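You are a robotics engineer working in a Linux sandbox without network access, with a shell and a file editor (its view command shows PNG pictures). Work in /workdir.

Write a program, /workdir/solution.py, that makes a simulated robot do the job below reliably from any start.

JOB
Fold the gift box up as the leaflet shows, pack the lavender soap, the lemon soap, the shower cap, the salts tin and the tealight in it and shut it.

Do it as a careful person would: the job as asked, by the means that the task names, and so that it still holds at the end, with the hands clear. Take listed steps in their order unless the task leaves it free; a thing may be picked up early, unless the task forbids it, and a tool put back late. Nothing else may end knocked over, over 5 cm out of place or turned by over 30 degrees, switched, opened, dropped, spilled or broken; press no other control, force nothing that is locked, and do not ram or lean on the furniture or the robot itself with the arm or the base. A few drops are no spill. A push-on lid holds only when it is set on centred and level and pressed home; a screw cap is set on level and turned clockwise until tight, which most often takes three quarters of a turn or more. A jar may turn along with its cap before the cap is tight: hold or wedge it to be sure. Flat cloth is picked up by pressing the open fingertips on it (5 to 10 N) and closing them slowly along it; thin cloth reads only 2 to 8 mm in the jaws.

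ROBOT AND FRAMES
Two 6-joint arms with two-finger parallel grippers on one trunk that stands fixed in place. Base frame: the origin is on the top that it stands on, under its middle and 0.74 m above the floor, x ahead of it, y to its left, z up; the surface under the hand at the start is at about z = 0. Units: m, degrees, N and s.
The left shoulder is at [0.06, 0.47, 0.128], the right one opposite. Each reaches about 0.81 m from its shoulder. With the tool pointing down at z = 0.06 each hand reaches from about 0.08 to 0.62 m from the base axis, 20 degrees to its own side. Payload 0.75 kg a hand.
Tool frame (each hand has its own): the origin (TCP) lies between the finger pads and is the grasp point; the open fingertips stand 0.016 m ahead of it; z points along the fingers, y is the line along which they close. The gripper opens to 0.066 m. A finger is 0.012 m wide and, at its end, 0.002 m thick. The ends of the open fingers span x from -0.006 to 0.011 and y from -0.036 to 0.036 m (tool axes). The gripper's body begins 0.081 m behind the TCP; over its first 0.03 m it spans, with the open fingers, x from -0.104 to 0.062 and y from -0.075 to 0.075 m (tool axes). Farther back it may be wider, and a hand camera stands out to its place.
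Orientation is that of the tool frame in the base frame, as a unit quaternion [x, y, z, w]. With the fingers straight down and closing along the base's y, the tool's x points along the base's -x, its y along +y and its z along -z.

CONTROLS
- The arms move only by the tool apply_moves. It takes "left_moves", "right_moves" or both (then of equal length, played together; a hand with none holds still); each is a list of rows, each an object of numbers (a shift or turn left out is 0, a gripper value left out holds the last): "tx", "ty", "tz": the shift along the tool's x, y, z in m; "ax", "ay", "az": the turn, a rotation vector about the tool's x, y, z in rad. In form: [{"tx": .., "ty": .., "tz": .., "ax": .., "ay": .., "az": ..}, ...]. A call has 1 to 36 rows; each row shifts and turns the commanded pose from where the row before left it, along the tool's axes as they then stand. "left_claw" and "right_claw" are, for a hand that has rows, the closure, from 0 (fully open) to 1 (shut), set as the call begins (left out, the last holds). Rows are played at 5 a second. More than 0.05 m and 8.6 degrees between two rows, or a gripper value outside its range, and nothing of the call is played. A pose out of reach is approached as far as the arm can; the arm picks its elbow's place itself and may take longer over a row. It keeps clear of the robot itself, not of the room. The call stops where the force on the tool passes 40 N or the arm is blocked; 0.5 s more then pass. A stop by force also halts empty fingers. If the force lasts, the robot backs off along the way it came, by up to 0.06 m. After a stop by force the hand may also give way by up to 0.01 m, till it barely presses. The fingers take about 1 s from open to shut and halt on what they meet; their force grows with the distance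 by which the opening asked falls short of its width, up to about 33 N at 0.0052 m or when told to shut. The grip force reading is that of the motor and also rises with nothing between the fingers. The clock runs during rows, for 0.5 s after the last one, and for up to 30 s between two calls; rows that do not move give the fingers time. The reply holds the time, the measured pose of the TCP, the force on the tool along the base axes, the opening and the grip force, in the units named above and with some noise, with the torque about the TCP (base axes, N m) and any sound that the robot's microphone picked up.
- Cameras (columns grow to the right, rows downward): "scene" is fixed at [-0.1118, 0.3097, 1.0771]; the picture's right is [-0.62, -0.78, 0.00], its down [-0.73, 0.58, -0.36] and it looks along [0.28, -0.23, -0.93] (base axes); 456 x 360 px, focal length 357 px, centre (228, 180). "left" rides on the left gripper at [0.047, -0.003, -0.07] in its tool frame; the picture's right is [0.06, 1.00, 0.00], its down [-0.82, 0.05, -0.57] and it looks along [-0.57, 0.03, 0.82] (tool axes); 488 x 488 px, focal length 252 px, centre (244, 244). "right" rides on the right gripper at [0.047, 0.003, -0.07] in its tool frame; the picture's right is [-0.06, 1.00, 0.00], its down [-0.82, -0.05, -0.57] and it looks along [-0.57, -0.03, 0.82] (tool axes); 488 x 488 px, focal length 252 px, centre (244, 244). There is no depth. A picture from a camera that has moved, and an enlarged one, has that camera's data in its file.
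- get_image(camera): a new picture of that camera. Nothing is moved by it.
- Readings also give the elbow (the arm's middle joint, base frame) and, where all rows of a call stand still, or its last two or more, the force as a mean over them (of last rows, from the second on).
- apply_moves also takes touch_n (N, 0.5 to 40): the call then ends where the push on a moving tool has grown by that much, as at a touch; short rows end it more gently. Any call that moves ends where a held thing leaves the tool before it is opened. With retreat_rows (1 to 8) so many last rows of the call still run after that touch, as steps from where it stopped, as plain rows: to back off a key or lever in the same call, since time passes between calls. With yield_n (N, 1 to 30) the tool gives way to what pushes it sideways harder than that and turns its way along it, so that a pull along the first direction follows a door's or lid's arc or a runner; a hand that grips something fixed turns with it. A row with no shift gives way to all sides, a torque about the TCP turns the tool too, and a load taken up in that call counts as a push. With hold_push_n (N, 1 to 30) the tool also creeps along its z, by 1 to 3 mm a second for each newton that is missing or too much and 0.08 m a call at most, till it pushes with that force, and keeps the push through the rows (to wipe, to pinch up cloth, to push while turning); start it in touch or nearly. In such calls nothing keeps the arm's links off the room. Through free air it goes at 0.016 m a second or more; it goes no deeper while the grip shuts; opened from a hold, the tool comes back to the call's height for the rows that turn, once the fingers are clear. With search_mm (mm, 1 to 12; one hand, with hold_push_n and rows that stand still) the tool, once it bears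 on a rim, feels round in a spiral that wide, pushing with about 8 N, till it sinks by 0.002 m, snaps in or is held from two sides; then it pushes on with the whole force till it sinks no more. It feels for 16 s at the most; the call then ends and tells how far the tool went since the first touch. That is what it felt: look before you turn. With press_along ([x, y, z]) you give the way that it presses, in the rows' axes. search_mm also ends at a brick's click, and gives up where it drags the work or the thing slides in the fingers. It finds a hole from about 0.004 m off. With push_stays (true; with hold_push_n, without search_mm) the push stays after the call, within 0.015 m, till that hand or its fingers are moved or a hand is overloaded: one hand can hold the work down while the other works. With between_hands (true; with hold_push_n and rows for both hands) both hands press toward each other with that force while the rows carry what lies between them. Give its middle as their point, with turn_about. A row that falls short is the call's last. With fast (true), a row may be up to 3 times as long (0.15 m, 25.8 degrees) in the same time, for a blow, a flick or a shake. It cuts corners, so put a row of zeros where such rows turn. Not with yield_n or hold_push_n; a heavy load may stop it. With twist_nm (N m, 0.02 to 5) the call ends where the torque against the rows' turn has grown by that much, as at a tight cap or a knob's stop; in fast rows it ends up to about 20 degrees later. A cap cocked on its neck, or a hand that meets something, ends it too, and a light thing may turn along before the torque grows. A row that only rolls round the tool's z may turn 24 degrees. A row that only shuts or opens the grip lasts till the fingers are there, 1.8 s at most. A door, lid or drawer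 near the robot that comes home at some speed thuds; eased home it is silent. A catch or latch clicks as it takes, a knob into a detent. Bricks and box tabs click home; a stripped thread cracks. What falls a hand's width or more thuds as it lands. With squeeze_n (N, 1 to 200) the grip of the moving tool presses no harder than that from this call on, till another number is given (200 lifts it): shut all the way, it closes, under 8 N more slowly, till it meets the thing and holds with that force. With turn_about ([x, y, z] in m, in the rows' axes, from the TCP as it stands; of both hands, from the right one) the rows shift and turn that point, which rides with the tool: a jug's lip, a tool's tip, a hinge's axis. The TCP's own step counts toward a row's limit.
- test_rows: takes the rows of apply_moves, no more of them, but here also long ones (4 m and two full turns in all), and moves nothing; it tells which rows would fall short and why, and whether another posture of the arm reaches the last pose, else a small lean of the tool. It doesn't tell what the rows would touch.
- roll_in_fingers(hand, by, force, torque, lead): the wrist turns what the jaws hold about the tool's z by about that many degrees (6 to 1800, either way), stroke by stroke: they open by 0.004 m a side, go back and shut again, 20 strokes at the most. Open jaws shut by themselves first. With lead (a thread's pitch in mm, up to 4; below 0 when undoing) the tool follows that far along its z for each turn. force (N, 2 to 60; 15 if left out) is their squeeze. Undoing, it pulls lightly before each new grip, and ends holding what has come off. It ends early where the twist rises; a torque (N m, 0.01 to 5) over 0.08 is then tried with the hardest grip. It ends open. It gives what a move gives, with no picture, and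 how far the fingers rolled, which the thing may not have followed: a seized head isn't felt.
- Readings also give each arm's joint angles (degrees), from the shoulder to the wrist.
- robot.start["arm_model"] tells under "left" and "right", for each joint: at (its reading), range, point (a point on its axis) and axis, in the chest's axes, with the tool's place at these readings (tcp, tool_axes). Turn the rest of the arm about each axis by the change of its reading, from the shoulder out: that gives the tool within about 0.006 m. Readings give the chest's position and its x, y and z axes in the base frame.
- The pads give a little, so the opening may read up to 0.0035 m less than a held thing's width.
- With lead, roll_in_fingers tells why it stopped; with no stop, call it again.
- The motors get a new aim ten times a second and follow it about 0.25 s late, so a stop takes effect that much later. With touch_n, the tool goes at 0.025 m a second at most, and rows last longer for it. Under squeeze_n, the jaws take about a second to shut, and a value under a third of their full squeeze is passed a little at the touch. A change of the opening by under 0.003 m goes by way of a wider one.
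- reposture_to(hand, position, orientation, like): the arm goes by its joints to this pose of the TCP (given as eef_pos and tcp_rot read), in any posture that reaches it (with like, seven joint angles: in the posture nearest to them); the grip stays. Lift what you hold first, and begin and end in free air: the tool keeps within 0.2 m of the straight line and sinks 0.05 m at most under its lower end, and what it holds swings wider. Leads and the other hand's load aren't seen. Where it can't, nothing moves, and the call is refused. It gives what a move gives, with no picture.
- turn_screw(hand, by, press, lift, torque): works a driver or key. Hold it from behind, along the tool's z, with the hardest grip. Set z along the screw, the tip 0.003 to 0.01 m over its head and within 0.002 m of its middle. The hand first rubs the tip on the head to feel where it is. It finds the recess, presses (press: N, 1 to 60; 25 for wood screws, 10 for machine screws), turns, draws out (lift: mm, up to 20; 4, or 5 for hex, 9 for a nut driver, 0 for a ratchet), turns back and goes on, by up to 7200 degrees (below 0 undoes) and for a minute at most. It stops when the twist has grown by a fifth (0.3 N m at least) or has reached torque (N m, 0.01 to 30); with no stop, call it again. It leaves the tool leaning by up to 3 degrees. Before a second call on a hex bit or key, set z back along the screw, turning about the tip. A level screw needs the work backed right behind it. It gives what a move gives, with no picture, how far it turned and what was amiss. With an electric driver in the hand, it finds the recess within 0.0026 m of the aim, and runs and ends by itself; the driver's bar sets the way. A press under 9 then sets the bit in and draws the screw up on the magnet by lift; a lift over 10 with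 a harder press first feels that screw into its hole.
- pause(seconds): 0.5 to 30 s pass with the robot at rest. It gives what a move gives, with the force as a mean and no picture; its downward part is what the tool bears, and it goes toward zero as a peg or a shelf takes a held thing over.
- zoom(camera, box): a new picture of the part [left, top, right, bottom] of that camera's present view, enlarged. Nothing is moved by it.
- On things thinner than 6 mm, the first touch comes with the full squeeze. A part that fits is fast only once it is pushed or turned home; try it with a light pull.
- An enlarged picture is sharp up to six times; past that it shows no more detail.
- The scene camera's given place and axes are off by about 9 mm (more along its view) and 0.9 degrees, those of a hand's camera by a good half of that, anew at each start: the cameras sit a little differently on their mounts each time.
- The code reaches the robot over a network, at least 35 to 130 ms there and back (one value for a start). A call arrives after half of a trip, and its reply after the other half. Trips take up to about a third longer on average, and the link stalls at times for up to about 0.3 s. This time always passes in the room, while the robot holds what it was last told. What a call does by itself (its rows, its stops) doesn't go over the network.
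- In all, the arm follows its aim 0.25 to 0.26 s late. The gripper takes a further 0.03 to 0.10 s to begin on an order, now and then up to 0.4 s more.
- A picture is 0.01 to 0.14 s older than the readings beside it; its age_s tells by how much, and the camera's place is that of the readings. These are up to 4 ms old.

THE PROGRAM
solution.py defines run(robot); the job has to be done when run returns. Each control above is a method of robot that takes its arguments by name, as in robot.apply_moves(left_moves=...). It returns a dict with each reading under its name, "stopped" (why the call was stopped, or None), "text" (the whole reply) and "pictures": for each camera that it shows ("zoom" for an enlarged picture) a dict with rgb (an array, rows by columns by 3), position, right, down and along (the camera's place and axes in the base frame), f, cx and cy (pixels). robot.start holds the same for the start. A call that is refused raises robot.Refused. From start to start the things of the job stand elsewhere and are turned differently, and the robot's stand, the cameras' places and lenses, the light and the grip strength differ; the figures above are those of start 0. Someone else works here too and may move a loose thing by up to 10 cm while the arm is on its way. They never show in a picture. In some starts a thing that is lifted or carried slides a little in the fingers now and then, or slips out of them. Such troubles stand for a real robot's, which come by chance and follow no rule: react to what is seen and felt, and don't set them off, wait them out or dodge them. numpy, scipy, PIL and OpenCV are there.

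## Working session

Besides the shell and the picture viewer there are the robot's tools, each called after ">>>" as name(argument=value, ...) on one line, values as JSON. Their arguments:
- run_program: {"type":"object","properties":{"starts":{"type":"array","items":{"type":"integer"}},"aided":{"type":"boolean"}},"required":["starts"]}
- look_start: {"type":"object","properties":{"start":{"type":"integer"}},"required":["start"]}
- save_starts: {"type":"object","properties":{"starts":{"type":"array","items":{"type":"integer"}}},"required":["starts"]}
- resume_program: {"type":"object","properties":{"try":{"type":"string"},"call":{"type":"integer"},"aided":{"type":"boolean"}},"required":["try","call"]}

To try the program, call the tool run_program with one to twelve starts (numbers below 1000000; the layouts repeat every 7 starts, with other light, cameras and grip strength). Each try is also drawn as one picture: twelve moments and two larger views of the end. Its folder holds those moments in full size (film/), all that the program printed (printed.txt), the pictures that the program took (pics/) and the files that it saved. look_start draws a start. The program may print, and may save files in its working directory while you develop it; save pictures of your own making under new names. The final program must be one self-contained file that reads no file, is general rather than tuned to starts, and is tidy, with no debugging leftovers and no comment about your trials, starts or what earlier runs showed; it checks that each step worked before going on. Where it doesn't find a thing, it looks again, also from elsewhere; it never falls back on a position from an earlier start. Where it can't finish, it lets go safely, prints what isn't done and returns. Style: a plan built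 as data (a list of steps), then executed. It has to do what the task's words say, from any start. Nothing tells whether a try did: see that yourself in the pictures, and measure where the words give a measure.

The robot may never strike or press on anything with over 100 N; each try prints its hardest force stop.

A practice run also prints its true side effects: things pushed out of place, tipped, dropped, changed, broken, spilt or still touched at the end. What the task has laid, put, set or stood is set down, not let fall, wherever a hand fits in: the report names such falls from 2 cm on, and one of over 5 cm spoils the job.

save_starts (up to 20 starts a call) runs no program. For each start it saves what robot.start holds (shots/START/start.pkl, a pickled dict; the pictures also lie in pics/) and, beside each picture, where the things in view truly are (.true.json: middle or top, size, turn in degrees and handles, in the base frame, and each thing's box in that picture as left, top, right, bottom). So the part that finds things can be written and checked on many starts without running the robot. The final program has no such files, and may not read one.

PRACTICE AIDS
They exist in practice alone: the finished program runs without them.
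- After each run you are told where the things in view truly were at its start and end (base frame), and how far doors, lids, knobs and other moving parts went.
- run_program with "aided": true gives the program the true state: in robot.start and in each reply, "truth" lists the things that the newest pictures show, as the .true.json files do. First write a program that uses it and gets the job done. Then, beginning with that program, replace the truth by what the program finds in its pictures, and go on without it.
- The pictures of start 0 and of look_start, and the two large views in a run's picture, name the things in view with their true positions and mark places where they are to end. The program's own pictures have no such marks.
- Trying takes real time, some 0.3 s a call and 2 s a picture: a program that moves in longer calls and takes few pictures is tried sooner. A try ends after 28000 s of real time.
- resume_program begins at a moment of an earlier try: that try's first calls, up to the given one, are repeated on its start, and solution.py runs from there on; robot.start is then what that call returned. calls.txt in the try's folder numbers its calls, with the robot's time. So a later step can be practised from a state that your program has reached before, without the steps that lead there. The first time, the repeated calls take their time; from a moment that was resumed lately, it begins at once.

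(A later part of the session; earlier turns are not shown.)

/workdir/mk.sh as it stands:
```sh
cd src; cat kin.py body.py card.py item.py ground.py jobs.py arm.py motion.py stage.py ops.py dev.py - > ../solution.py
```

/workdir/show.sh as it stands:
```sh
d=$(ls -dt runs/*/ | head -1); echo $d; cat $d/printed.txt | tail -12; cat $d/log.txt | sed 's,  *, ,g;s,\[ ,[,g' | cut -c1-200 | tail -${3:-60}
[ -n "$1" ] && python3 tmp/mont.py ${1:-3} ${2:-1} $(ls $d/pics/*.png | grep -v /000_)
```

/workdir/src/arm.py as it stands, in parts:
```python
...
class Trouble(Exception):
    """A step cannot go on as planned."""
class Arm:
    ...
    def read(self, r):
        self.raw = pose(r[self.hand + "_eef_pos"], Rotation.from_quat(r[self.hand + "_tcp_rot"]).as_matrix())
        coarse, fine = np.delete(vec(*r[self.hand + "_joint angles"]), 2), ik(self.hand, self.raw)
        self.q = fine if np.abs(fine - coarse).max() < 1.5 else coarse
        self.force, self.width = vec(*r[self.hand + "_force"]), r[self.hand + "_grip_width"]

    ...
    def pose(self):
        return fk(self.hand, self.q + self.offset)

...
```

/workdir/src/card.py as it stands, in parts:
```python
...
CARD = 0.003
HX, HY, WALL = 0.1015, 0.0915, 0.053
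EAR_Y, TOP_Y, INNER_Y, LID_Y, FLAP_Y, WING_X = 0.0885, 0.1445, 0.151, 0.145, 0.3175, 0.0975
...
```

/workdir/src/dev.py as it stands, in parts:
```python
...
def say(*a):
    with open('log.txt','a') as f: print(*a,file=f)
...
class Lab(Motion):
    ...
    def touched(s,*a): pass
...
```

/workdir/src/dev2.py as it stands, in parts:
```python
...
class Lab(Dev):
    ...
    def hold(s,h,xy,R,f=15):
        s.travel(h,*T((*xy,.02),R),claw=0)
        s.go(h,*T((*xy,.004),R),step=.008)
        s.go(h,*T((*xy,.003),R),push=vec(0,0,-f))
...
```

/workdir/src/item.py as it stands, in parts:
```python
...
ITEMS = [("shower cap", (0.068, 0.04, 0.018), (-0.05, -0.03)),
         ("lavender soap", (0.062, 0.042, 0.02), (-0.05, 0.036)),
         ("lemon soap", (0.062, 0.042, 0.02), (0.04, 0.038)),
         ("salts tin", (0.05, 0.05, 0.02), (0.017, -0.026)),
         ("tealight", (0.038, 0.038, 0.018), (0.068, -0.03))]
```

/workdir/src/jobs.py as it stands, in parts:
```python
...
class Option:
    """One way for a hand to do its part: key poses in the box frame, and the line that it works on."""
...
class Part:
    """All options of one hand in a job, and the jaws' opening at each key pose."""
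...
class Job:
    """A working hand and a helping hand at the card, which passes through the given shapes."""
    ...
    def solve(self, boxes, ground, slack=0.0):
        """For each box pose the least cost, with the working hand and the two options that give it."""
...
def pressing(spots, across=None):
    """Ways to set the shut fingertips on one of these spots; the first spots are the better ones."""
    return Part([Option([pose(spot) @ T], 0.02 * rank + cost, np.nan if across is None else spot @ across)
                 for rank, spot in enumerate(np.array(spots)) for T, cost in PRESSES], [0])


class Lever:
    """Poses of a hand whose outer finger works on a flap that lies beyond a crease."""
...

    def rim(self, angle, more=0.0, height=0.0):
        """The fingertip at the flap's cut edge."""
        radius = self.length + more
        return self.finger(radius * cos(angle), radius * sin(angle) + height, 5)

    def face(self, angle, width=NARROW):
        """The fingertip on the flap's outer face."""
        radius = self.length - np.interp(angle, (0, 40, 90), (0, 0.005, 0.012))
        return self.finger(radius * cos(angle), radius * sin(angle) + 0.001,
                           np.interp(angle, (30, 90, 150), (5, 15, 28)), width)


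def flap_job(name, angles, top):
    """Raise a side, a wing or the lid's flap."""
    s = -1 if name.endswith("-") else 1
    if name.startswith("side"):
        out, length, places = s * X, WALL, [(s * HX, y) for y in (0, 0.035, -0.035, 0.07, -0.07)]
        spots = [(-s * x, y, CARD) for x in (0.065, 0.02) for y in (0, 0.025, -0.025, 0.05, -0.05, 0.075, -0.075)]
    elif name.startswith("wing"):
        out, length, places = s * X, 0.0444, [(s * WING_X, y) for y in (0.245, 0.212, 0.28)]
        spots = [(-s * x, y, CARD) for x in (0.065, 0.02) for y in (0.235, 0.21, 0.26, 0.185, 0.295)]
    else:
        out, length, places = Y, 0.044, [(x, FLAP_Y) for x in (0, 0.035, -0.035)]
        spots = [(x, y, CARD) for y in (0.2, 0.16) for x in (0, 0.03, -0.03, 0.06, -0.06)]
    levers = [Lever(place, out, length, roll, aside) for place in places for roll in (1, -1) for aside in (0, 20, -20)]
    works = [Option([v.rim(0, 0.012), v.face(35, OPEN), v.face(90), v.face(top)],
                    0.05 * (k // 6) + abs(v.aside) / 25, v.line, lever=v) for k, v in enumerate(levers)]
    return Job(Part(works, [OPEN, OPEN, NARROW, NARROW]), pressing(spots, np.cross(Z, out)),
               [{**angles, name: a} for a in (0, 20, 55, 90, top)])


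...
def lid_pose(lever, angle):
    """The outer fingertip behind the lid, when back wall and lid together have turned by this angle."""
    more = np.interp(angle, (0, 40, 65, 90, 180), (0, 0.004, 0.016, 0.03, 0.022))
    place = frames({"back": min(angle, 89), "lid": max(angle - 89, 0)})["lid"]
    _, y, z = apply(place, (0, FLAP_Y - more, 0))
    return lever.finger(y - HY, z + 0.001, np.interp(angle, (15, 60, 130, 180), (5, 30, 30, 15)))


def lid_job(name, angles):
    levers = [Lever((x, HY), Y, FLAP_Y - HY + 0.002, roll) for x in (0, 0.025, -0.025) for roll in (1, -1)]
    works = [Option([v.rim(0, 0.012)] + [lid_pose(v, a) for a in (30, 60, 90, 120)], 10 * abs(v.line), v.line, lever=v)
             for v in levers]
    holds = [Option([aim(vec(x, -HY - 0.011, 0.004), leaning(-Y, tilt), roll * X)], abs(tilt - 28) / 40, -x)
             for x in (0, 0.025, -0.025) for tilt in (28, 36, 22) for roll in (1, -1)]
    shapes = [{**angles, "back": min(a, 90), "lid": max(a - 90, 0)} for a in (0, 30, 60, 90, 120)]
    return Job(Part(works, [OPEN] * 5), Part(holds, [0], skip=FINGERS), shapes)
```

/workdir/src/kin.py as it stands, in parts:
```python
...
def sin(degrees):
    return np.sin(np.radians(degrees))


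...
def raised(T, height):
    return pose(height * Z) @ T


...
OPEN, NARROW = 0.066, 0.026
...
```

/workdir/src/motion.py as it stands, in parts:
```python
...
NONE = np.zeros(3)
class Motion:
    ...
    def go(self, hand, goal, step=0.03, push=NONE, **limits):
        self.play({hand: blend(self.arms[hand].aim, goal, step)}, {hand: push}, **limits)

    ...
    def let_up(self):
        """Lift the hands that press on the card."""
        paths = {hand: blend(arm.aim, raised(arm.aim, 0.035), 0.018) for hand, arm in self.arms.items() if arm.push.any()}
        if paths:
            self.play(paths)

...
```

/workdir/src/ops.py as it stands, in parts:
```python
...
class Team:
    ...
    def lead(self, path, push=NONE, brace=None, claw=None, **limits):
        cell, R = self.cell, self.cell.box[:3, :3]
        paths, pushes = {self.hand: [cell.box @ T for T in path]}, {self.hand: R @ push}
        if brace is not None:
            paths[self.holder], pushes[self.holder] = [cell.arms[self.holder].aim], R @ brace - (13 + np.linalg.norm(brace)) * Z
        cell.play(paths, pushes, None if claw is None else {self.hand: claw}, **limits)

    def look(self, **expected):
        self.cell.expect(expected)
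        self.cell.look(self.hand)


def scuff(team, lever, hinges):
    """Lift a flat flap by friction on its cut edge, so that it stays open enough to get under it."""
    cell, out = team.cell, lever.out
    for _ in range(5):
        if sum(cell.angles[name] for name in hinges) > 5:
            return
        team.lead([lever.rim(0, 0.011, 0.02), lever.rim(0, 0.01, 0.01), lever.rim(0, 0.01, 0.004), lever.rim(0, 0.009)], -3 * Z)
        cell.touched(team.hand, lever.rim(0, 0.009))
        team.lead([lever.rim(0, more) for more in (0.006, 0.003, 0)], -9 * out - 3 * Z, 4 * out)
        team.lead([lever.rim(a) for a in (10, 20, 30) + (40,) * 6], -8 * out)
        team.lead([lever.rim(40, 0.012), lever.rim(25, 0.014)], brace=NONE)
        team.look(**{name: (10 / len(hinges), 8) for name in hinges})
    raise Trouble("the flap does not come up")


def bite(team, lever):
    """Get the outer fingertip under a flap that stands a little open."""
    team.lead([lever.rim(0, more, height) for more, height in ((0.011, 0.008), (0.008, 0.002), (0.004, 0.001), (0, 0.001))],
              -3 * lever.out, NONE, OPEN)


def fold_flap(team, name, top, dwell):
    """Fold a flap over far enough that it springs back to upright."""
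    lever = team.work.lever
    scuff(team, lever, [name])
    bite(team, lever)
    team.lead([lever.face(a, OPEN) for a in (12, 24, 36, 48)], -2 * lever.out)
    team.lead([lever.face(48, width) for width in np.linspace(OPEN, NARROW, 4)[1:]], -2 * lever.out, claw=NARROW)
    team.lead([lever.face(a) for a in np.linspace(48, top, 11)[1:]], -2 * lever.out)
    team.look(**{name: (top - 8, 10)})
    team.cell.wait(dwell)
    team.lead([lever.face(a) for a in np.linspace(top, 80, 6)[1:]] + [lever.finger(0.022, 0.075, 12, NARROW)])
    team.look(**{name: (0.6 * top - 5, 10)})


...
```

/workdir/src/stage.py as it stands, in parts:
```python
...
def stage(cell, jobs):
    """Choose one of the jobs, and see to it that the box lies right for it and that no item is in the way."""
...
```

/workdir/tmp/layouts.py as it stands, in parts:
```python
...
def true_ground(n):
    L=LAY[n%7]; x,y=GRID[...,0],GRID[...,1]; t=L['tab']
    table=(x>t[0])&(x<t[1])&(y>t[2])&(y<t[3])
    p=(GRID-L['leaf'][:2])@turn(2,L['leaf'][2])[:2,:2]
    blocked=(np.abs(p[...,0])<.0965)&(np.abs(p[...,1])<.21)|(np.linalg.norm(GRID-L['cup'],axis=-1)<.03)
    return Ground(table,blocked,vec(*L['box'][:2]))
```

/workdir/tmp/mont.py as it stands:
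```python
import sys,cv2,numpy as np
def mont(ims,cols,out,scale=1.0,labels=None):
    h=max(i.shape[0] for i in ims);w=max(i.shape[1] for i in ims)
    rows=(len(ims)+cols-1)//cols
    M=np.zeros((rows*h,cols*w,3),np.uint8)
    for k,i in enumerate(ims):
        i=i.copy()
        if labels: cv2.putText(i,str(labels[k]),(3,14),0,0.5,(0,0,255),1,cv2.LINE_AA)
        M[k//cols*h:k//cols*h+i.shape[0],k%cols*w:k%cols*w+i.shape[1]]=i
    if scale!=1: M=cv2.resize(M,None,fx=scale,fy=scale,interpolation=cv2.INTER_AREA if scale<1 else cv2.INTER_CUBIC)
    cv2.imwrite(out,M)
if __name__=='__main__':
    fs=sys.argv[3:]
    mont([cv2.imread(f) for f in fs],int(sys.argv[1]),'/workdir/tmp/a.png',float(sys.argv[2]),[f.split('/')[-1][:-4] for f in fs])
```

>>> resume_program(try="053_start4", call=429, aided=true)

```text
start 4: the program ran to its end; ended at 907 s after 92 calls; force stops 0; side effects: welcome lid is still touched; picture: runs/057_start4/film.png
truly, at the start (base frame, m): gift box middle [0.229, -0.203, 0.002], turned -8.0 degrees; lavender soap middle [0.191, 0.353, 0.01], turned 120.0 degrees; gift box inside top [0.229, -0.201, 0.003], turned -8.0 degrees; lemon soap middle [0.132, 0.243, 0.01], turned -162.0 degrees; shower cap middle [0.236, 0.468, 0.009], turned -178.0 degrees; salts tin middle [0.221, 0.24, 0.01], turned 62.0 degrees; tealight middle [0.394, 0.271, 0.009], turned 116.0 degrees; gift box right front ear middle [0.339, -0.337, 0.002], turned to -0.0 degrees (shut 90.0, open 0.0); gift box inner wall middle [0.204, -0.379, 0.002], turned to -0.0 degrees (shut 90.0, open 0.0); gift box wall top middle [0.208, -0.35, 0.002], turned to -0.0 degrees (shut 90.0, open 0.0); gift box front wall middle [0.212, -0.32, 0.002],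 turned to -0.0 degrees (shut 90.0, open 0.0); gift box right side middle [0.355, -0.221, 0.002], turned to 0.0 degrees (shut 90.0, open 0.0); gift box left front ear middle [0.085, -0.301, 0.002], turned to -0.0 degrees (shut 90.0, open 0.0); gift box right back ear middle [0.372, -0.105, 0.002], turned to 0.0 degrees (shut 90.0, open 0.0)
truly, at the end (base frame, m): gift box middle [0.209, -0.037, 0.002], turned -5.0 degrees; lavender soap middle [0.156, -0.002, 0.013], turned -4.0 degrees; lemon soap middle [0.25, -0.004, 0.013], turned -5.0 degrees; shower cap middle [0.149, -0.062, 0.012], turned -5.0 degrees; salts tin middle [0.232, -0.068, 0.013], turned -4.0 degrees; tealight middle [0.28, -0.076, 0.012], turned -6.0 degrees; gift box left lid wing middle [0.114, 0.208, 0.002], turned to 0.0 degrees (shut 90.0, open 0.0); gift box right lid wing middle [0.325, 0.188, 0.022], turned to 96.0 degrees (shut 90.0, open 0.0); gift box lid middle [0.231, 0.194, 0.001], turned to 0.1 degrees (shut 90.0, open 0.0); socket cup middle [0.03, 0.16, 0.018], turned 82.0 degrees; gift box lid flap middle [0.238, 0.275, 0.023], turned to 102.9 degrees (shut 90.0, open 0.0); gift box back wall middle [0.22, 0.081, 0.002], turned to -0.1 degrees (shut 90.0, open 0.0); gift box right back ear middle [0.29, 0.045, 0.029], turned to 88.9 degrees (shut 90.0, open 0.0); gift box left back ear middle [0.145, 0.059, 0.029], turned to 88.1 degrees (shut 90.0, open 0.0); gift box right side middle [0.31, -0.046, 0.028], turned to 89.1 degrees (shut 90.0, open 0.0); gift box left side middle [0.107, -0.027, 0.028], turned to 88.8 degrees (shut 90.0, open 0.0)
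truly, parts that move: gift box right front ear turns from 90 (shut) to 0 (open) degrees: -0 at the start, -0 to -0 on the way, -0 at the end; gift box inner wall turns from 90 (shut) to 0 (open) degrees: -0 at the start, -0 to -0 on the way, -0 at the end; gift box wall top turns from 90 (shut) to 0 (open) degrees: -0 at the start, -0 to -0 on the way, -0 at the end; gift box front wall turns from 90 (shut) to 0 (open) degrees: -0 at the start, -0 to -0 on the way, -0 at the end; gift box right side turns from 90 (shut) to 0 (open) degrees: 0 at the start, 0 to 89.2 on the way, 89.1 at the end; gift box left front ear turns from 90 (shut) to 0 (open) degrees: -0 at the start, -0 to -0 on the way, -0 at the end; gift box right back ear turns from 90 (shut) to 0 (open) degrees: 0 at the start, 0 to 88.9 on the way, 88.9 at the end; gift box left lid wing turns from 90 (shut) to 0 (open) degrees: 0.7 at the start, -0 to 12.9 on the way, 0 at the end
```

```bash
cd /workdir; d=$(ls -dt runs/*/ | head -1); echo $d; cat $d/printed.txt | tail -5; grep '##' $d/log.txt
```

```text
runs/057_start4/
## 7 5 DOWN th 0 u,z 56.4 0.6 slip 0.6 [-5.  3. 12.]
##   in th 0.6 u,z 43.0 0.7 slip 0.2 [-8.  4.  3.]
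##   top 7 th 7.8 u,z 42.9 6.4 slip 0.3 [-7.  2. -3.]
##   top 13 th 12.1 u,z 42.4 9.6 slip 0.3 [-6.  0. -5.]
##   REST th 1.4 u,z 55.1 3.1 slip 2.0 [ 0. -2. -1.]
## 7 12 DOWN th 0 u,z 55.1 0.8 slip 0.8 [-3.  5. 12.]
##   in th 1.4 u,z 44.8 0.9 slip -0.2 [-12.   4.  15.]
##   top 7 th 7.5 u,z 43.2 5.7 slip -0.1 [-6. -1. -4.]
##   top 13 th 12.9 u,z 42.3 10.7 slip 0.8 [-7.  2. -4.]
##   REST th 1.4 u,z 55.4 4.3 slip 3.2 [ 1. -1. -0.]
## 7 20 DOWN th 0 u,z 54.0 1.1 slip 1.1 [-4.  2. 10.]
##   in th 1.0 u,z 42.4 1.2 slip 0.4 [-11.   2.  13.]
##   top 7 th 7.6 u,z 42.5 6.3 slip 0.4 [-6.  1. -2.]
##   top 13 th 12.9 u,z 42.0 10.7 slip 0.8 [-6. -1. -5.]
##   REST th 0.0 u,z 54.9 4.6 slip 4.6 [-0. -0. -1.]
## 7 5 DOWN th 0 u,z 55.6 0.5 slip 0.5 [-3.  4.  6.]
##   in th 0.0 u,z 43.3 0.8 slip 0.8 [-11.   3.   6.]
##   top 7 th 0.8 u,z 40.9 6.2 slip 5.6 [ 1. -0. -2.]
##   top 13 th 0.8 u,z 37.5 13.3 slip 12.6 [-1. -0. -2.]
##   REST th 0.6 u,z 55.2 3.9 slip 3.5 [ 0. -1. -1.]
## 7 28 DOWN th 0 u,z 53.9 1.5 slip 1.5 [-4.  4.  9.]
##   in th 0.0 u,z 42.3 1.4 slip 1.4 [-11.   0.  11.]
##   top 7 th 1.4 u,z 38.8 8.9 slip 7.8 [-1. -0. -2.]
##   top 13 th 1.4 u,z 37.3 13.0 slip 11.9 [-1. -2. -2.]
##   REST th 0.0 u,z 55.0 5.0 slip 5.0 [ 1. -1.  1.]
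## 7 12 DOWN th 0 u,z 57.4 0.8 slip 0.8 [-4.  5. 16.]
##   in th 0.0 u,z 43.6 0.9 slip 0.9 [-9.  3.  4.]
##   top 7 th 6.9 u,z 43.0 6.4 slip 1.1 [-6.  1. -3.]
##   top 13 th 0.7 u,z 38.3 13.5 slip 13.0 [-0. -1. -2.]
##   REST th 0.3 u,z 55.1 4.2 slip 4.0 [ 1. -2. -2.]
## 7 20 DOWN th 0 u,z 54.8 1.0 slip 1.0 [-4.  4. 16.]
##   in th -0.0 u,z 43.3 1.3 slip 1.3 [-11.   1.   5.]
##   top 7 th 0.8 u,z 38.4 8.6 slip 8.0 [ 1. -2. -1.]
##   top 13 th 0.8 u,z 37.2 13.5 slip 12.8 [ 1. -1. -2.]
##   REST th 0.0 u,z 54.9 4.3 slip 4.3 [-0. -1. -2.]
```

```bash
cd /workdir
python3 - <<'EOF'
import re
s=open('src/ops.py').read()
a=s.index('def scuff('); b=s.index('def bite(')
new='''def meet_edge(team, lever, force):
    """Slide the outer fingertip along the table up to a flap's cut edge."""
    team.lead([lever.rim(0, 0.011, 0.012), lever.rim(0, 0.01, 0.004), lever.rim(0, 0.008)], -4 * Z)
    team.cell.touched(team.hand, lever.rim(0, 0.008))
    team.lead([lever.rim(0, more) for more in (0.005, 0.002, 0)], -(force + 4) * lever.out - 8 * Z, 4 * lever.out)
    team.lead([lever.rim(0)], -force * lever.out - 2 * Z)


def nudge(team, lever, force):
    """Lift a flat flap a little by friction on its cut edge; its crease then keeps it just off the table."""
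    arm = team.cell.arms[team.hand]
    meet_edge(team, lever, force)
    low = arm.pose[2, 3]
    for height in (0.003, 0.004, 0.005, 0.0065):
        team.lead([lever.rim(0, 0, height)], -force * lever.out)
        if arm.pose[2, 3] - low > 0.002:
            break
    team.lead([lever.rim(0, 0, height)], -0.4 * force * lever.out)
    team.lead([lever.rim(0, more, height) for more in (0.004, 0.011)])


def scuff(team, lever, hinges):
    """Open a flat flap so far that a fingertip fits under it."""
    cell = team.cell
    for force in (7, 8, 6, 9, 7):
        if sum(cell.angles[name] for name in hinges) > 7:
            return
        nudge(team, lever, force)
        meet_edge(team, lever, 10)
        team.lead([lever.rim(a, tilt=12) for a in (5, 12, 20, 30) + (40,) * 5], -10 * lever.out)
        team.lead([lever.rim(40, 0.012, tilt=12), lever.rim(25, 0.014)], brace=NONE)
        team.look(**{name: (15 / len(hinges), 10) for name in hinges})
    raise Trouble("the flap does not come up")


'''
s=s[:a]+new+s[b:]
s=s.replace("R @ brace - (13 + np.linalg.norm(brace)) * Z","R @ brace - (14 + 1.5 * np.linalg.norm(brace)) * Z")
open('src/ops.py','w').write(s)
s=open('src/jobs.py').read()
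s=s.replace('''def rim(self, angle, more=0.0, height=0.0):''','''def rim(self, angle, more=0.0, height=0.0, tilt=5):''').replace("radius * sin(angle) + height, 5)","radius * sin(angle) + height, tilt)")
s=s.replace("for x in (0.065, 0.02) for y in (0, 0.025, -0.025, 0.05, -0.05, 0.075, -0.075)","for x in (0.02, 0.045) for y in (0, 0.025, -0.025, 0.05, -0.05, 0.075, -0.075)")
s=s.replace("for x in (0.065, 0.02) for y in (0.235, 0.21, 0.26, 0.185, 0.295)","for x in (0.02, 0.045) for y in (0.235, 0.21, 0.26, 0.185, 0.295)")
open('src/jobs.py','w').write(s)
EOF
cat > tmp/e.py <<'EOF'
def run(robot):
    c=Lab(robot,('053_start4',429)); c.look('left'); name='wing-'
    _,team=stage(c,{name:flap_job(name,c.angles,160)}); lever=team.work.lever
    say('  * hold',team.hold.keys[0][:3,2:].T)
    for k in range(5):
        nudge(team,lever,(7,8,6,9,7)[k]); team.look(); say('## nudged',c.angles[name])
        team.lead([lever.rim(0,.01,.015),lever.rim(0,-.012,.015),lever.rim(0,-.012,.008),lever.rim(0,-.012,.003)],-3*Z)
        team.lead([lever.rim(0,-.012,.015)]); team.look(); say('## flat',c.angles[name])
    fold_flap(team,name,152,6)
    c.let_up(); c.look()
EOF
sh mk.sh < tmp/e.py
```

```text
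(no output)
```

>>> resume_program(try="053_start4", call=429, aided=true)

```text
start 4: the program ran to its end; ended at 926 s after 85 calls; force stops 0; side effects: none; picture: runs/058_start4/film.png
truly, at the start (base frame, m): gift box middle [0.229, -0.203, 0.002], turned -8.0 degrees; lavender soap middle [0.191, 0.353, 0.01], turned 120.0 degrees; gift box inside top [0.229, -0.201, 0.003], turned -8.0 degrees; lemon soap middle [0.132, 0.243, 0.01], turned -162.0 degrees; shower cap middle [0.236, 0.468, 0.009], turned -178.0 degrees; salts tin middle [0.221, 0.24, 0.01], turned 62.0 degrees; tealight middle [0.394, 0.271, 0.009], turned 116.0 degrees; gift box right front ear middle [0.339, -0.337, 0.002], turned to -0.0 degrees (shut 90.0, open 0.0); gift box inner wall middle [0.204, -0.379, 0.002], turned to -0.0 degrees (shut 90.0, open 0.0); gift box wall top middle [0.208, -0.35, 0.002], turned to -0.0 degrees (shut 90.0, open 0.0); gift box front wall middle [0.212, -0.32, 0.002], turned to -0.0 degrees (shut 90.0, open 0.0); gift box right side middle [0.355, -0.221, 0.002], turned to 0.0 degrees (shut 90.0, open 0.0); gift box left front ear middle [0.085, -0.301, 0.002], turned to -0.0 degrees (shut 90.0, open 0.0); gift box right back ear middle [0.372, -0.105, 0.002], turned to 0.0 degrees (shut 90.0, open 0.0)
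truly, at the end (base frame, m): gift box middle [0.208, -0.039, 0.002], turned -6.0 degrees; lavender soap middle [0.156, -0.004, 0.013], turned -4.0 degrees; gift box inside top [0.209, -0.037, 0.003], turned -6.0 degrees; lemon soap middle [0.25, -0.007, 0.013], turned -5.0 degrees; shower cap middle [0.149, -0.064, 0.012], turned -6.0 degrees; salts tin middle [0.232, -0.07, 0.013], turned -5.0 degrees; tealight middle [0.28, -0.079, 0.012], turned -6.0 degrees; gift box right lid wing middle [0.326, 0.185, 0.022], turned to 96.0 degrees (shut 90.0, open 0.0); gift box lid middle [0.231, 0.191, 0.002], turned to -0.0 degrees (shut 90.0, open 0.0); gift box left lid wing middle [0.115, 0.206, 0.009], turned to 20.4 degrees (shut 90.0, open 0.0); gift box lid flap middle [0.239, 0.272, 0.023], turned to 102.8 degrees (shut 90.0, open 0.0); gift box back wall middle [0.22, 0.079, 0.002], turned to 0.0 degrees (shut 90.0, open 0.0); socket cup middle [0.03, 0.16, 0.018], turned 82.0 degrees; gift box left back ear middle [0.145, 0.057, 0.029], turned to 88.1 degrees (shut 90.0, open 0.0); gift box right side middle [0.31, -0.049, 0.028], turned to 89.0 degrees (shut 90.0, open 0.0); gift box left side middle [0.107, -0.029, 0.028], turned to 88.8 degrees (shut 90.0, open 0.0)
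truly, parts that move: gift box right front ear turns from 90 (shut) to 0 (open) degrees: -0 at the start, -0 to -0 on the way, -0 at the end; gift box inner wall turns from 90 (shut) to 0 (open) degrees: -0 at the start, -0 to -0 on the way, -0 at the end; gift box wall top turns from 90 (shut) to 0 (open) degrees: -0 at the start, -0 to -0 on the way, -0 at the end; gift box front wall turns from 90 (shut) to 0 (open) degrees: -0 at the start, -0 to -0 on the way, -0 at the end; gift box right side turns from 90 (shut) to 0 (open) degrees: 0 at the start, 0 to 89.2 on the way, 89 at the end; gift box left front ear turns from 90 (shut) to 0 (open) degrees: -0 at the start, -0 to -0 on the way, -0 at the end; gift box right back ear turns from 90 (shut) to 0 (open) degrees: 0 at the start, 0 to 88.9 on the way, 88.9 at the end; gift box left lid wing turns from 90 (shut) to 0 (open) degrees: 0.7 at the start, -0 to 45.6 on the way, 20.4 at the end
```

```bash
cd /workdir; d=$(ls -dt runs/*/ | head -1); echo $d; cat $d/printed.txt | tail -5; grep '##' $d/log.txt; sh show.sh "" 1 36
```

```text
runs/058_start4/
## nudged 1.5
## flat 0.0
## nudged 1.3
## flat 0.0
## nudged 1.5
## flat 0.0
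## nudged 1.5
## flat 0.0
## nudged 1.5
## flat 0.0
runs/058_start4/
484 l t877 err [0.4 4. -1.8] F [-6. 4. -2.] w 66.0 
485 l t878 err [0.5 3.9 -0.2] F [-7. 1. -4.] w 66.0 
486 l t880 err [0.8 1.4 0.8] F [-0. -0. 0.] w 66.0 
487 l t882 err [-0.9 1.4 1. ] F [1. -1. -2.] w 66.0 
 * 488 left [0.207 -0.038] -5.8 0 {'wing-': 1.5}
## nudged 1.5
489 l t884 err [-3. 4.5 0.1] F [-1. 2. 7.] w 66.0 
490 l t885 err [-1. 0.2 2.5] F [-0. 0. -2.] w 66.0 
 * 491 left [0.207 -0.038] -5.8 0 {'wing-': 0.0}
## flat 0.0
492 l t887 err [-2.5 4.6 0.3] F [-1. 1. 9.] w 66.0 
493 l t888 err [0.4 4.2 0.8] F [-8. 5. 5.] w 66.0 
493 r t888 err [-2.2 -1.7 -2.8] F [3. -7. 32.] w 0.0 
494 l t890 err [0.3 4.1 0.8] F [-6. 5. -1.] w 66.0 
495 l t891 err [0.5 3.7 -1.1] F [-5. 3. -3.] w 66.0 
496 l t892 err [0.5 3. 0.6] F [-4. -1. -3.] w 66.0 
497 l t894 err [0.7 0.4 1.5] F [-0. 1. -2.] w 66.0 
498 l t895 err [-1.7 1.9 1.3] F [1. -2. -2.] w 66.0 
499 l t897 err [-2.3 4.9 0.3] F [-1. 2. -0.] w 66.0 
500 l t899 err [1.1 3.6 0.7] F [-13. 1. 3.] w 66.0 
500 r t899 err [-2.1 -1.8 -2.6] F [4. 1. 19.] w 0.0 
501 l t900 err [1.1 3.5 0.7] F [-10. 6. 0.] w 66.0 
502 l t903 err [3.4 2.8 2.8] F [-7. 1. -0.] w 66.0 
503 l t904 err [-0.9 1.8 2.1] F [-1. 1. 0.] w 66.0 
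503 r t904 err [-1.7 -1.5 -2.6] F [-2. -2. 19.] w 0.0 
 * 504 left [0.208 -0.037] -5.1 0 {'wing-': 19.4}
505 l t906 err [2.1 0.7 2.8] F [-1. 2. 0.] w 66.0 
505 r t906 err [-1.7 -1.5 -2.5] F [1. 3. 14.] w 0.0 
506 l t908 err [-3.5 1.3 0.8] F [-5. -0. -3.] w 66.0 
507 l t910 err [0.8 2.8 -0.3] F [0. -2. 0.] w 26.5 
508 l t914 err [-0.1 2.8 1.2] F [0. 0. 1.] w 26.5 
 * 509 left [0.209 -0.037] -5.8 0 {'wing-': 20.4}
511 l t924 err [-0.5 1.9 2.6] F [-0. -0. -2.] w 26.5 
 * 512 left [0.209 -0.037] -5.8 0 {}
513 r t926 err [-0.2 0.6 7. ] F [-1. -2. -1.] w 0.0 
 * 514 scene [0.208 -0.039] -5.8 0 {}
```

```bash
cd /workdir; python3 - <<'EOF'
s=open('src/ops.py').read()
s=s.replace("((0.011, 0.008), (0.008, 0.002), (0.004, 0.001), (0, 0.001))],","((0.011, 0.008), (0.007, 0.002), (0.002, 0.001), (-0.004, 0.001))],")
s=s.replace('''(12, 24, 36, 48)], -2 * lever.out)''','''(13, 26, 39, 52, 65)], -3 * lever.out)''')
s=s.replace("lever.face(48, width)","lever.face(65, width)").replace("np.linspace(48, top, 11)","np.linspace(65, top, 9)")
open('src/ops.py','w').write(s)
s=open('src/jobs.py').read()
s=s.replace("np.interp(angle, (0, 40, 90), (0, 0.005, 0.012))","np.interp(angle, (0, 40, 90), (0.004, 0.009, 0.012))").replace("np.interp(angle, (30, 90, 150), (5, 15, 28))","np.interp(angle, (20, 65, 150), (5, 15, 28))")
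s=s.replace("v.face(35, OPEN), v.face(90), v.face(top)]","v.face(30, OPEN), v.face(65, OPEN), v.face(top)]").replace("[OPEN, OPEN, NARROW, NARROW]","[OPEN, OPEN, OPEN, NARROW]")
open('src/jobs.py','w').write(s)
EOF
cat > tmp/e.py <<'EOF'
def run(robot):
    c=Lab(robot,('053_start4',429)); c.look('left'); name='wing-'
    _,team=stage(c,{name:flap_job(name,c.angles,160)}); lever=team.work.lever
    fold_flap(team,name,156,6)
    c.let_up(); c.look()
    t0=time.time(); job=lid_job('lid',c.angles); say('  * lid job',time.time()-t0, job.solve(c.box[None],c.ground))
    _,team=stage(c,{'lid':job}); c.look()
EOF
sh mk.sh < tmp/e.py
```

```text
(no output)
```

>>> resume_program(try="053_start4", call=429, aided=true)

```text
start 4: the program crashed; ended at 865 s after 34 calls; force stops 1, the hardest at 49 N; side effects: none; picture: runs/059_start4/film.png
truly, at the start (base frame, m): gift box middle [0.229, -0.203, 0.002], turned -8.0 degrees; lavender soap middle [0.191, 0.353, 0.01], turned 120.0 degrees; gift box inside top [0.229, -0.201, 0.003], turned -8.0 degrees; lemon soap middle [0.132, 0.243, 0.01], turned -162.0 degrees; shower cap middle [0.236, 0.468, 0.009], turned -178.0 degrees; salts tin middle [0.221, 0.24, 0.01], turned 62.0 degrees; tealight middle [0.394, 0.271, 0.009], turned 116.0 degrees; gift box right front ear middle [0.339, -0.337, 0.002], turned to -0.0 degrees (shut 90.0, open 0.0); gift box inner wall middle [0.204, -0.379, 0.002], turned to -0.0 degrees (shut 90.0, open 0.0); gift box wall top middle [0.208, -0.35, 0.002], turned to -0.0 degrees (shut 90.0, open 0.0); gift box front wall middle [0.212, -0.32, 0.002], turned to -0.0 degrees (shut 90.0, open 0.0); gift box right side middle [0.355, -0.221, 0.002], turned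 to 0.0 degrees (shut 90.0, open 0.0); gift box left front ear middle [0.085, -0.301, 0.002], turned to -0.0 degrees (shut 90.0, open 0.0); gift box right back ear middle [0.372, -0.105, 0.002], turned to 0.0 degrees (shut 90.0, open 0.0)
truly, at the end (base frame, m): gift box middle [0.213, -0.025, 0.002], turned -5.0 degrees; lavender soap middle [0.16, 0.01, 0.013], turned -4.0 degrees; gift box inside top [0.213, -0.023, 0.003], turned -5.0 degrees; lemon soap middle [0.255, 0.008, 0.013], turned -5.0 degrees; shower cap middle [0.154, -0.05, 0.012], turned -5.0 degrees; salts tin middle [0.237, -0.056, 0.013], turned -4.0 degrees; tealight middle [0.285, -0.065, 0.012], turned -6.0 degrees; gift box wall top middle [0.205, -0.113, 0.055], turned to 82.9 degrees (shut 90.0, open 0.0); gift box lid flap middle [0.242, 0.287, 0.023], turned to 102.9 degrees (shut 90.0, open 0.0); gift box front wall middle [0.204, -0.116, 0.028], turned to 89.5 degrees (shut 90.0, open 0.0); gift box inner wall middle [0.205, -0.109, 0.029], turned to 96.3 degrees (shut 90.0, open 0.0); gift box lid middle [0.235, 0.205, 0.002], turned to -0.0 degrees (shut 90.0, open 0.0); gift box left lid wing middle [0.139, 0.218, 0.022], turned to 90.0 degrees (shut 90.0, open 0.0); gift box right lid wing middle [0.33, 0.2, 0.022], turned to 96.0 degrees (shut 90.0, open 0.0); gift box left side middle [0.111, -0.015, 0.028], turned to 88.9 degrees (shut 90.0, open 0.0); gift box right side middle [0.314, -0.034, 0.028], turned to 89.1 degrees (shut 90.0, open 0.0)
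truly, parts that move: gift box right front ear turns from 90 (shut) to 0 (open) degrees: -0 at the start, -0 to -0 on the way, -0 at the end; gift box inner wall turns from 90 (shut) to 0 (open) degrees: -0 at the start, -0 to 96.4 on the way, 96.3 at the end; gift box wall top turns from 90 (shut) to 0 (open) degrees: -0 at the start, -0 to 82.9 on the way, 82.9 at the end; gift box front wall turns from 90 (shut) to 0 (open) degrees: -0 at the start, -0 to 89.5 on the way, 89.5 at the end; gift box right side turns from 90 (shut) to 0 (open) degrees: 0 at the start, 0 to 89.2 on the way, 89.1 at the end; gift box left front ear turns from 90 (shut) to 0 (open) degrees: -0 at the start, -0 to -0 on the way, -0 at the end; gift box right back ear turns from 90 (shut) to 0 (open) degrees: 0 at the start, 0 to 88.9 on the way, 88.9 at the end; gift box left lid wing turns from 90 (shut) to 0 (open) degrees: 0.7 at the start, 0.6 to 152.7 on the way, 90 at the end
Traceback (most recent call last):
  File "solution.py", line 1214, in run
    _,team=stage(c,{'lid':job}); c.look()
           ~~~~~^^^^^^^^^^^^^^^
  File "solution.py", line 1038, in stage
    return name, jobs[name].prepare(cell, choice)
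                 ~~~~~~~~~~~~~~~~~~^^^^^^^^^^^^^^
  File "solution.py", line 477, in prepare
    team.engage(self.work.widths[0])
    ~~~~~~~~~~~^^^^^^^^^^^^^^^^^^^^^
  File "solution.py", line 1056, in engage
    cell.go(self.holder, cell.box @ self.hold.keys[0], 0.012, -force * Z)
    ~~~~~~~^^^^^^^^^^^^^^^^^^^^^^^^^^^^^^^^^^^^^^^^^^^^^^^^^^^^^^^^^^^^^^
  File "solution.py", line 724, in go
    self.play({hand: blend(self.arms[hand].aim, goal, step)}, {hand: push}, **limits)
    ~~~~~~~~~^^^^^^^^^^^^^^^^^^^^^^^^^^^^^^^^^^^^^^^^^^^^^^^^^^^^^^^^^^^^^^^^^^^^^^^^
  File "solution.py", line 1172, in play
    try: Motion.play(s,paths,*a,**k)
         ~~~~~~~~~~~^^^^^^^^^^^^^^^^
  File "solution.py", line 719, in play
    raise Trouble(self.reply["stopped"])
<run_path>.Trouble: stopped in row 3 (right hand): the force on the tool passed its limit at 49 N (the readings are from after the stop); the commanded pose is now the measured one
```

```bash
cd /workdir; sh show.sh "" 1 50
```

```text
runs/059_start4/
  File "solution.py", line 1056, in engage
    cell.go(self.holder, cell.box @ self.hold.keys[0], 0.012, -force * Z)
    ~~~~~~~^^^^^^^^^^^^^^^^^^^^^^^^^^^^^^^^^^^^^^^^^^^^^^^^^^^^^^^^^^^^^^
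  File "solution.py", line 724, in go
    self.play({hand: blend(self.arms[hand].aim, goal, step)}, {hand: push}, **limits)
    ~~~~~~~~~^^^^^^^^^^^^^^^^^^^^^^^^^^^^^^^^^^^^^^^^^^^^^^^^^^^^^^^^^^^^^^^^^^^^^^^^
  File "solution.py", line 1172, in play
    try: Motion.play(s,paths,*a,**k)
         ~~~~~~~~~~~^^^^^^^^^^^^^^^^
  File "solution.py", line 719, in play
    raise Trouble(self.reply["stopped"])
<run_path>.Trouble: stopped in row 3 (right hand): the force on the tool passed its limit at 49 N (the readings are from after the stop); the commanded pose is now the measured one
 * 430 left [0.207 -0.034] -5.8 0 {}
431 r t796 err [0.7 1.3 4.2] F [1. 5. -0.] w 0.0 
432 r t803 err [3. 0.1 -1.4] F [2. -1. 2.] w 0.0 
433 l t806 err [1.6 -5.6 -5.4] F [1. -2. -2.] w 66.2 
434 r t812 err [-1.3 2.9 7.3] F [-2. -8. 0.] w 0.0 
 * 435 left [0.208 -0.037] -5.8 0 {}
436 r t815 err [-0.1 0. -2.4] F [1. 3. 6.] w 0.0 
437 r t816 err [-0.1 -0.8 -2.6] F [3. 10. 11.] w 0.0 
438 l t818 err [-2.2 3.9 0.5] F [-1. 0. 5.] w 66.2 
439 l t819 err [1.7 3. 0.6] F [-9. 3. -0.] w 66.2 
439 r t819 err [-0.5 -1.6 -2.6] F [5. 4. 16.] w 0.0 
440 l t820 err [1.6 2.9 0.6] F [-5. 5. -1.] w 66.2 
441 l t822 err [1.6 2.5 1.9] F [-5. 1. -3.] w 66.2 
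442 l t823 err [2.3 -0.7 2.6] F [-0. 0. 0.] w 66.2 
443 l t825 err [-1.3 1.7 1.9] F [1. -1. -1.] w 66.2 
444 l t826 err [-3.5 2.8 0.3] F [-1. 1. 3.] w 66.2 
445 l t828 err [1.6 2. 0.5] F [-14. 3. 2.] w 66.2 
445 r t828 err [-0.5 -1.6 -2.7] F [4. -5. 21.] w 0.0 
446 l t829 err [1.6 2.1 0.4] F [-9. 3. 2.] w 66.2 
447 l t832 err [3.4 1.6 2.6] F [-8. 2. 0.] w 66.2 
448 l t834 err [-0.8 2.2 0.8] F [-0. -2. 0.] w 66.2 
448 r t834 err [-0.7 -1.9 -2.4] F [-1. -2. 10.] w 0.0 
 * 449 left [0.208 -0.037] -5.8 0 {'wing-': 19.2}
450 l t836 err [1.3 -0.3 3. ] F [-2. -1. -1.] w 66.2 
450 r t836 err [-0.6 -1.9 -2.6] F [-1. -4. 16.] w 0.0 
451 l t838 err [-0.7 1.5 0.9] F [-2. -1. -4.] w 66.2 
452 l t840 err [-1.2 2.6 0.6] F [-3. -1. -2.] w 27.0 
453 l t843 err [0.6 1.3 4.1] F [-2. 3. 4.] w 26.2 
 * 454 left [0.208 -0.037] -5.8 0 {'wing-': 152.5}
456 l t852 err [0.6 0.6 2.9] F [-0. -0. -1.] w 26.3 
 * 457 left [0.208 -0.037] -5.8 0 {'wing-': 90.1}
458 r t855 err [0.7 0.8 7.1] F [-1. -2. -2.] w 0.0 
 * 459 scene [0.207 -0.038] -5.8 0 {}
 * lid job 0.07202792167663574 (array([0.15]), [('left', np.int64(0), np.int64(4))])
460 r t859 err [1.8 6.4 11.4] F [-2. -5. 17.] w 0.0 
461 l t864 err [-3.5 3.7 -1.8] F [0. -0. 0.] w 66.1 
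 * 462 left [0.209 -0.035] -5.8 0 {'top': 82.8, 'inner': 96.4}
463 r t865 err [2.9 9.5 44.8] F [0. -0. 0.] w 0.0 stopped in row 3 (right hand): the force on the tool passed its limit at 49 N (the readings are from after the stop); the commanded pose is now the me
TEXT [] [63. -3. 132. 17. 26. 143.]
```

```bash
cd /workdir
python3 - <<'EOF'
s=open('src/jobs.py').read()
a=s.index('def lid_job(')
s=s[:a]+'''def lid_job(name, angles, top):
    levers = [Lever((x, HY), Y, FLAP_Y - HY + 0.002, roll) for x in (0, 0.03, -0.03) for roll in (1, -1)]
    works = [Option([v.rim(0, 0.012)] + [lid_pose(v, a) for a in (30, 60, 90, top)], 5 * abs(v.line), lever=v)
             for v in levers]
    spots = [(*slot, CARD + size[2]) for _, size, slot in ITEMS]
    shapes = [{**angles, "back": min(a, 90), "lid": max(a - 90, 0)} for a in (0, 30, 60, 90, top)]
    return Job(Part(works, [OPEN] * 5), pressing(spots), shapes)
'''
open('src/jobs.py','w').write(s)
EOF
cat > tmp/t.py <<'EOF'
import sys,os
os.makedirs('/tmp/fake',exist_ok=True); os.chdir('/tmp/fake')
src=''.join(open('/workdir/src/%s.py'%n).read() for n in 'kin body card item ground jobs arm motion stage ops dev'.split())
exec(src)
d=pickle.load(open('/workdir/runs/059_start4/st459.pkl','rb'))
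for top in (100,110,115,120,125):
    try:
        job=lid_job('lid',d['angles'],top); c,ch=job.solve(d['box'][None],true_ground(4)); print(top,len(job.hold.options),c,ch, job.hold.options[ch[0][2]].keys[0][:3].T if ch[0] else '')
    except Exception as e: print(top,e)
EOF
python3 tmp/t.py
```

```text
100 46 [0.1242] [('left', np.int64(1), np.int64(35))] [[ 0.     1.     0.   ]
 [ 1.     0.     0.   ]
 [ 0.     0.    -1.   ]
 [ 0.068 -0.03   0.037]]
110 8 [0.36] [('left', np.int64(0), np.int64(3))] [[ 0.      0.9511  0.309 ]
 [ 1.     -0.     -0.    ]
 [ 0.      0.309  -0.9511]
 [ 0.017  -0.0309  0.0401]]
115 1 [0.9031] [('left', np.int64(0), np.int64(0))] [[ 0.      0.829   0.5592]
 [ 1.     -0.     -0.    ]
 [ 0.      0.5592 -0.829 ]
 [ 0.017  -0.0349  0.0396]]
120 too many indices for array: array is 1-dimensional, but 2 were indexed
125 too many indices for array: array is 1-dimensional, but 2 were indexed
```

```bash
cd /workdir; cat > tmp/e.py <<'EOF'
def run(robot):
    c=Lab(robot,('059_start4',459)); c.look('left')
    _,team=stage(c,{'lid':lid_job('lid',c.angles,110)}); lever=team.work.lever
    nudge(team,lever,6); team.look()
    meet_edge(team,lever,7)
    team.lead([lever.rim(a,tilt=10) for a in (1,3,6,10,14)],-6*lever.out,NONE); c.look()
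    for A in ((20,28,36,44),(52,60,68),(76,83,90),(97,104,110)):
        team.lead([lid_pose(lever,a) for a in A],-2*lever.out); c.look()
    c.let_up() if 0 else None
    H=team.holder; c.go(H,raised(c.arms[H].aim,.02)); c.look()
EOF
sh mk.sh < tmp/e.py
```

```text
(no output)
```

>>> resume_program(try="059_start4", call=459, aided=true)

```text
start 4: the program crashed; ended at 871 s after 8 calls; force stops 1, the hardest at 41 N; side effects: wb salts is still touched; picture: runs/060_start4/film.png
truly, at the start (base frame, m): gift box middle [0.229, -0.203, 0.002], turned -8.0 degrees; lavender soap middle [0.191, 0.353, 0.01], turned 120.0 degrees; gift box inside top [0.229, -0.201, 0.003], turned -8.0 degrees; lemon soap middle [0.132, 0.243, 0.01], turned -162.0 degrees; shower cap middle [0.236, 0.468, 0.009], turned -178.0 degrees; salts tin middle [0.221, 0.24, 0.01], turned 62.0 degrees; tealight middle [0.394, 0.271, 0.009], turned 116.0 degrees; gift box right front ear middle [0.339, -0.337, 0.002], turned to -0.0 degrees (shut 90.0, open 0.0); gift box inner wall middle [0.204, -0.379, 0.002], turned to -0.0 degrees (shut 90.0, open 0.0); gift box wall top middle [0.208, -0.35, 0.002], turned to -0.0 degrees (shut 90.0, open 0.0); gift box front wall middle [0.212, -0.32, 0.002], turned to -0.0 degrees (shut 90.0, open 0.0); gift box right side middle [0.355, -0.221, 0.002], turned to 0.0 degrees (shut 90.0, open 0.0); gift box left front ear middle [0.085, -0.301, 0.002], turned to -0.0 degrees (shut 90.0, open 0.0); gift box right back ear middle [0.372, -0.105, 0.002], turned to 0.0 degrees (shut 90.0, open 0.0)
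truly, at the end (base frame, m): gift box middle [0.207, -0.038, 0.002], turned -6.0 degrees; lavender soap middle [0.154, -0.002, 0.013], turned -5.0 degrees; gift box inside top [0.207, -0.036, 0.003], turned -6.0 degrees; lemon soap middle [0.248, -0.006, 0.013], turned -5.0 degrees; shower cap middle [0.147, -0.062, 0.012], turned -6.0 degrees; salts tin middle [0.23, -0.068, 0.013], turned -5.0 degrees; tealight middle [0.278, -0.078, 0.012], turned -6.0 degrees; gift box lid flap middle [0.24, 0.273, 0.023], turned to 102.9 degrees (shut 90.0, open 0.0); gift box inner wall middle [0.198, -0.122, 0.029], turned to 96.8 degrees (shut 90.0, open 0.0); gift box wall top middle [0.198, -0.126, 0.055], turned to 82.3 degrees (shut 90.0, open 0.0); gift box lid middle [0.231, 0.192, 0.002], turned to -0.0 degrees (shut 90.0, open 0.0); gift box right side middle [0.308, -0.049, 0.028], turned to 89.1 degrees (shut 90.0, open 0.0); gift box right lid wing middle [0.326, 0.186, 0.022], turned to 96.0 degrees (shut 90.0, open 0.0); gift box left lid wing middle [0.135, 0.206, 0.022], turned to 89.2 degrees (shut 90.0, open 0.0); gift box left side middle [0.105, -0.027, 0.028], turned to 88.8 degrees (shut 90.0, open 0.0); gift box back wall middle [0.219, 0.08, 0.002], turned to 0.0 degrees (shut 90.0, open 0.0)
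truly, parts that move: gift box right front ear turns from 90 (shut) to 0 (open) degrees: -0 at the start, -0 to -0 on the way, -0 at the end; gift box inner wall turns from 90 (shut) to 0 (open) degrees: -0 at the start, -0 to 96.8 on the way, 96.8 at the end; gift box wall top turns from 90 (shut) to 0 (open) degrees: -0 at the start, -0 to 82.3 on the way, 82.3 at the end; gift box front wall turns from 90 (shut) to 0 (open) degrees: -0 at the start, -0 to -0 on the way, -0 at the end; gift box right side turns from 90 (shut) to 0 (open) degrees: 0 at the start, 0 to 89.2 on the way, 89.1 at the end; gift box left front ear turns from 90 (shut) to 0 (open) degrees: -0 at the start, -0 to -0 on the way, -0 at the end; gift box right back ear turns from 90 (shut) to 0 (open) degrees: 0 at the start, 0 to 88.9 on the way, 88.9 at the end; gift box left lid wing turns from 90 (shut) to 0 (open) degrees: 0.7 at the start, 0.6 to 151.3 on the way, 89.2 at the end
Traceback (most recent call last):
  File "solution.py", line 1210, in run
    nudge(team,lever,6); team.look()
    ~~~~~^^^^^^^^^^^^^^
  File "solution.py", line 1080, in nudge
    meet_edge(team, lever, force)
    ~~~~~~~~~^^^^^^^^^^^^^^^^^^^^
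  File "solution.py", line 1073, in meet_edge
    team.lead([lever.rim(0, more) for more in (0.005, 0.002, 0)], -(force + 4) * lever.out - 8 * Z, 4 * lever.out)
    ~~~~~~~~~^^^^^^^^^^^^^^^^^^^^^^^^^^^^^^^^^^^^^^^^^^^^^^^^^^^^^^^^^^^^^^^^^^^^^^^^^^^^^^^^^^^^^^^^^^^^^^^^^^^^^
  File "solution.py", line 1062, in lead
    cell.play(paths, pushes, None if claw is None else {self.hand: claw}, **limits)
    ~~~~~~~~~^^^^^^^^^^^^^^^^^^^^^^^^^^^^^^^^^^^^^^^^^^^^^^^^^^^^^^^^^^^^^^^^^^^^^^
  File "solution.py", line 1171, in play
    try: Motion.play(s,paths,*a,**k)
         ~~~~~~~~~~~^^^^^^^^^^^^^^^^
  File "solution.py", line 718, in play
    raise Trouble(self.reply["stopped"])
<run_path>.Trouble: stopped in row 3 (left hand): the force on the tool passed its limit at 41 N (the readings are from after the stop); the commanded pose is now the measured one
```

```bash
cd /workdir; sh show.sh "" 1 40; d=$(ls -dt runs/*/ | head -1); python3 tmp/mont.py 3 1.2 $(ls $d/pics/*scene.png | tail -6)
```

```text
runs/060_start4/
  File "solution.py", line 1073, in meet_edge
    team.lead([lever.rim(0, more) for more in (0.005, 0.002, 0)], -(force + 4) * lever.out - 8 * Z, 4 * lever.out)
    ~~~~~~~~~^^^^^^^^^^^^^^^^^^^^^^^^^^^^^^^^^^^^^^^^^^^^^^^^^^^^^^^^^^^^^^^^^^^^^^^^^^^^^^^^^^^^^^^^^^^^^^^^^^^^^
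  File "solution.py", line 1062, in lead
    cell.play(paths, pushes, None if claw is None else {self.hand: claw}, **limits)
    ~~~~~~~~~^^^^^^^^^^^^^^^^^^^^^^^^^^^^^^^^^^^^^^^^^^^^^^^^^^^^^^^^^^^^^^^^^^^^^^
  File "solution.py", line 1171, in play
    try: Motion.play(s,paths,*a,**k)
         ~~~~~~~~~~~^^^^^^^^^^^^^^^^
  File "solution.py", line 718, in play
    raise Trouble(self.reply["stopped"])
<run_path>.Trouble: stopped in row 3 (left hand): the force on the tool passed its limit at 41 N (the readings are from after the stop); the commanded pose is now the measured one
 * 460 left [0.207 -0.038] -5.8 0 {'wing-': 89.2}
461 r t861 err [0.6 2.5 -0.4] F [1. 4. -0.] w 0.0 
462 l t865 err [-2.6 3.5 -1.4] F [0. -0. 1.] w 66.0 
 * 463 left [0.207 -0.038] -5.8 0 {}
464 r t867 err [-0.8 -1.1 -1.8] F [1. 0. 8.] w 0.0 
465 r t868 err [-0.8 -1.5 -1.8] F [-0. 1. 9.] w 0.0 
466 l t870 err [-2.8 3.1 0.4] F [-8. 8. 17.] w 66.0 
467 l t871 err [-1.9 8.9 0.2] F [2. -3. 6.] w 65.9 stopped in row 3 (left hand): the force on the tool passed its limit at 41 N (the readings are from after the stop); the commanded pose is now the me
467 r t871 err [-0.7 -1.6 -1.7] F [-1. -3. 6.] w 0.0 stopped in row 3 (left hand): the force on the tool passed its limit at 41 N (the readings are from after the stop); the commanded pose is now the 
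```

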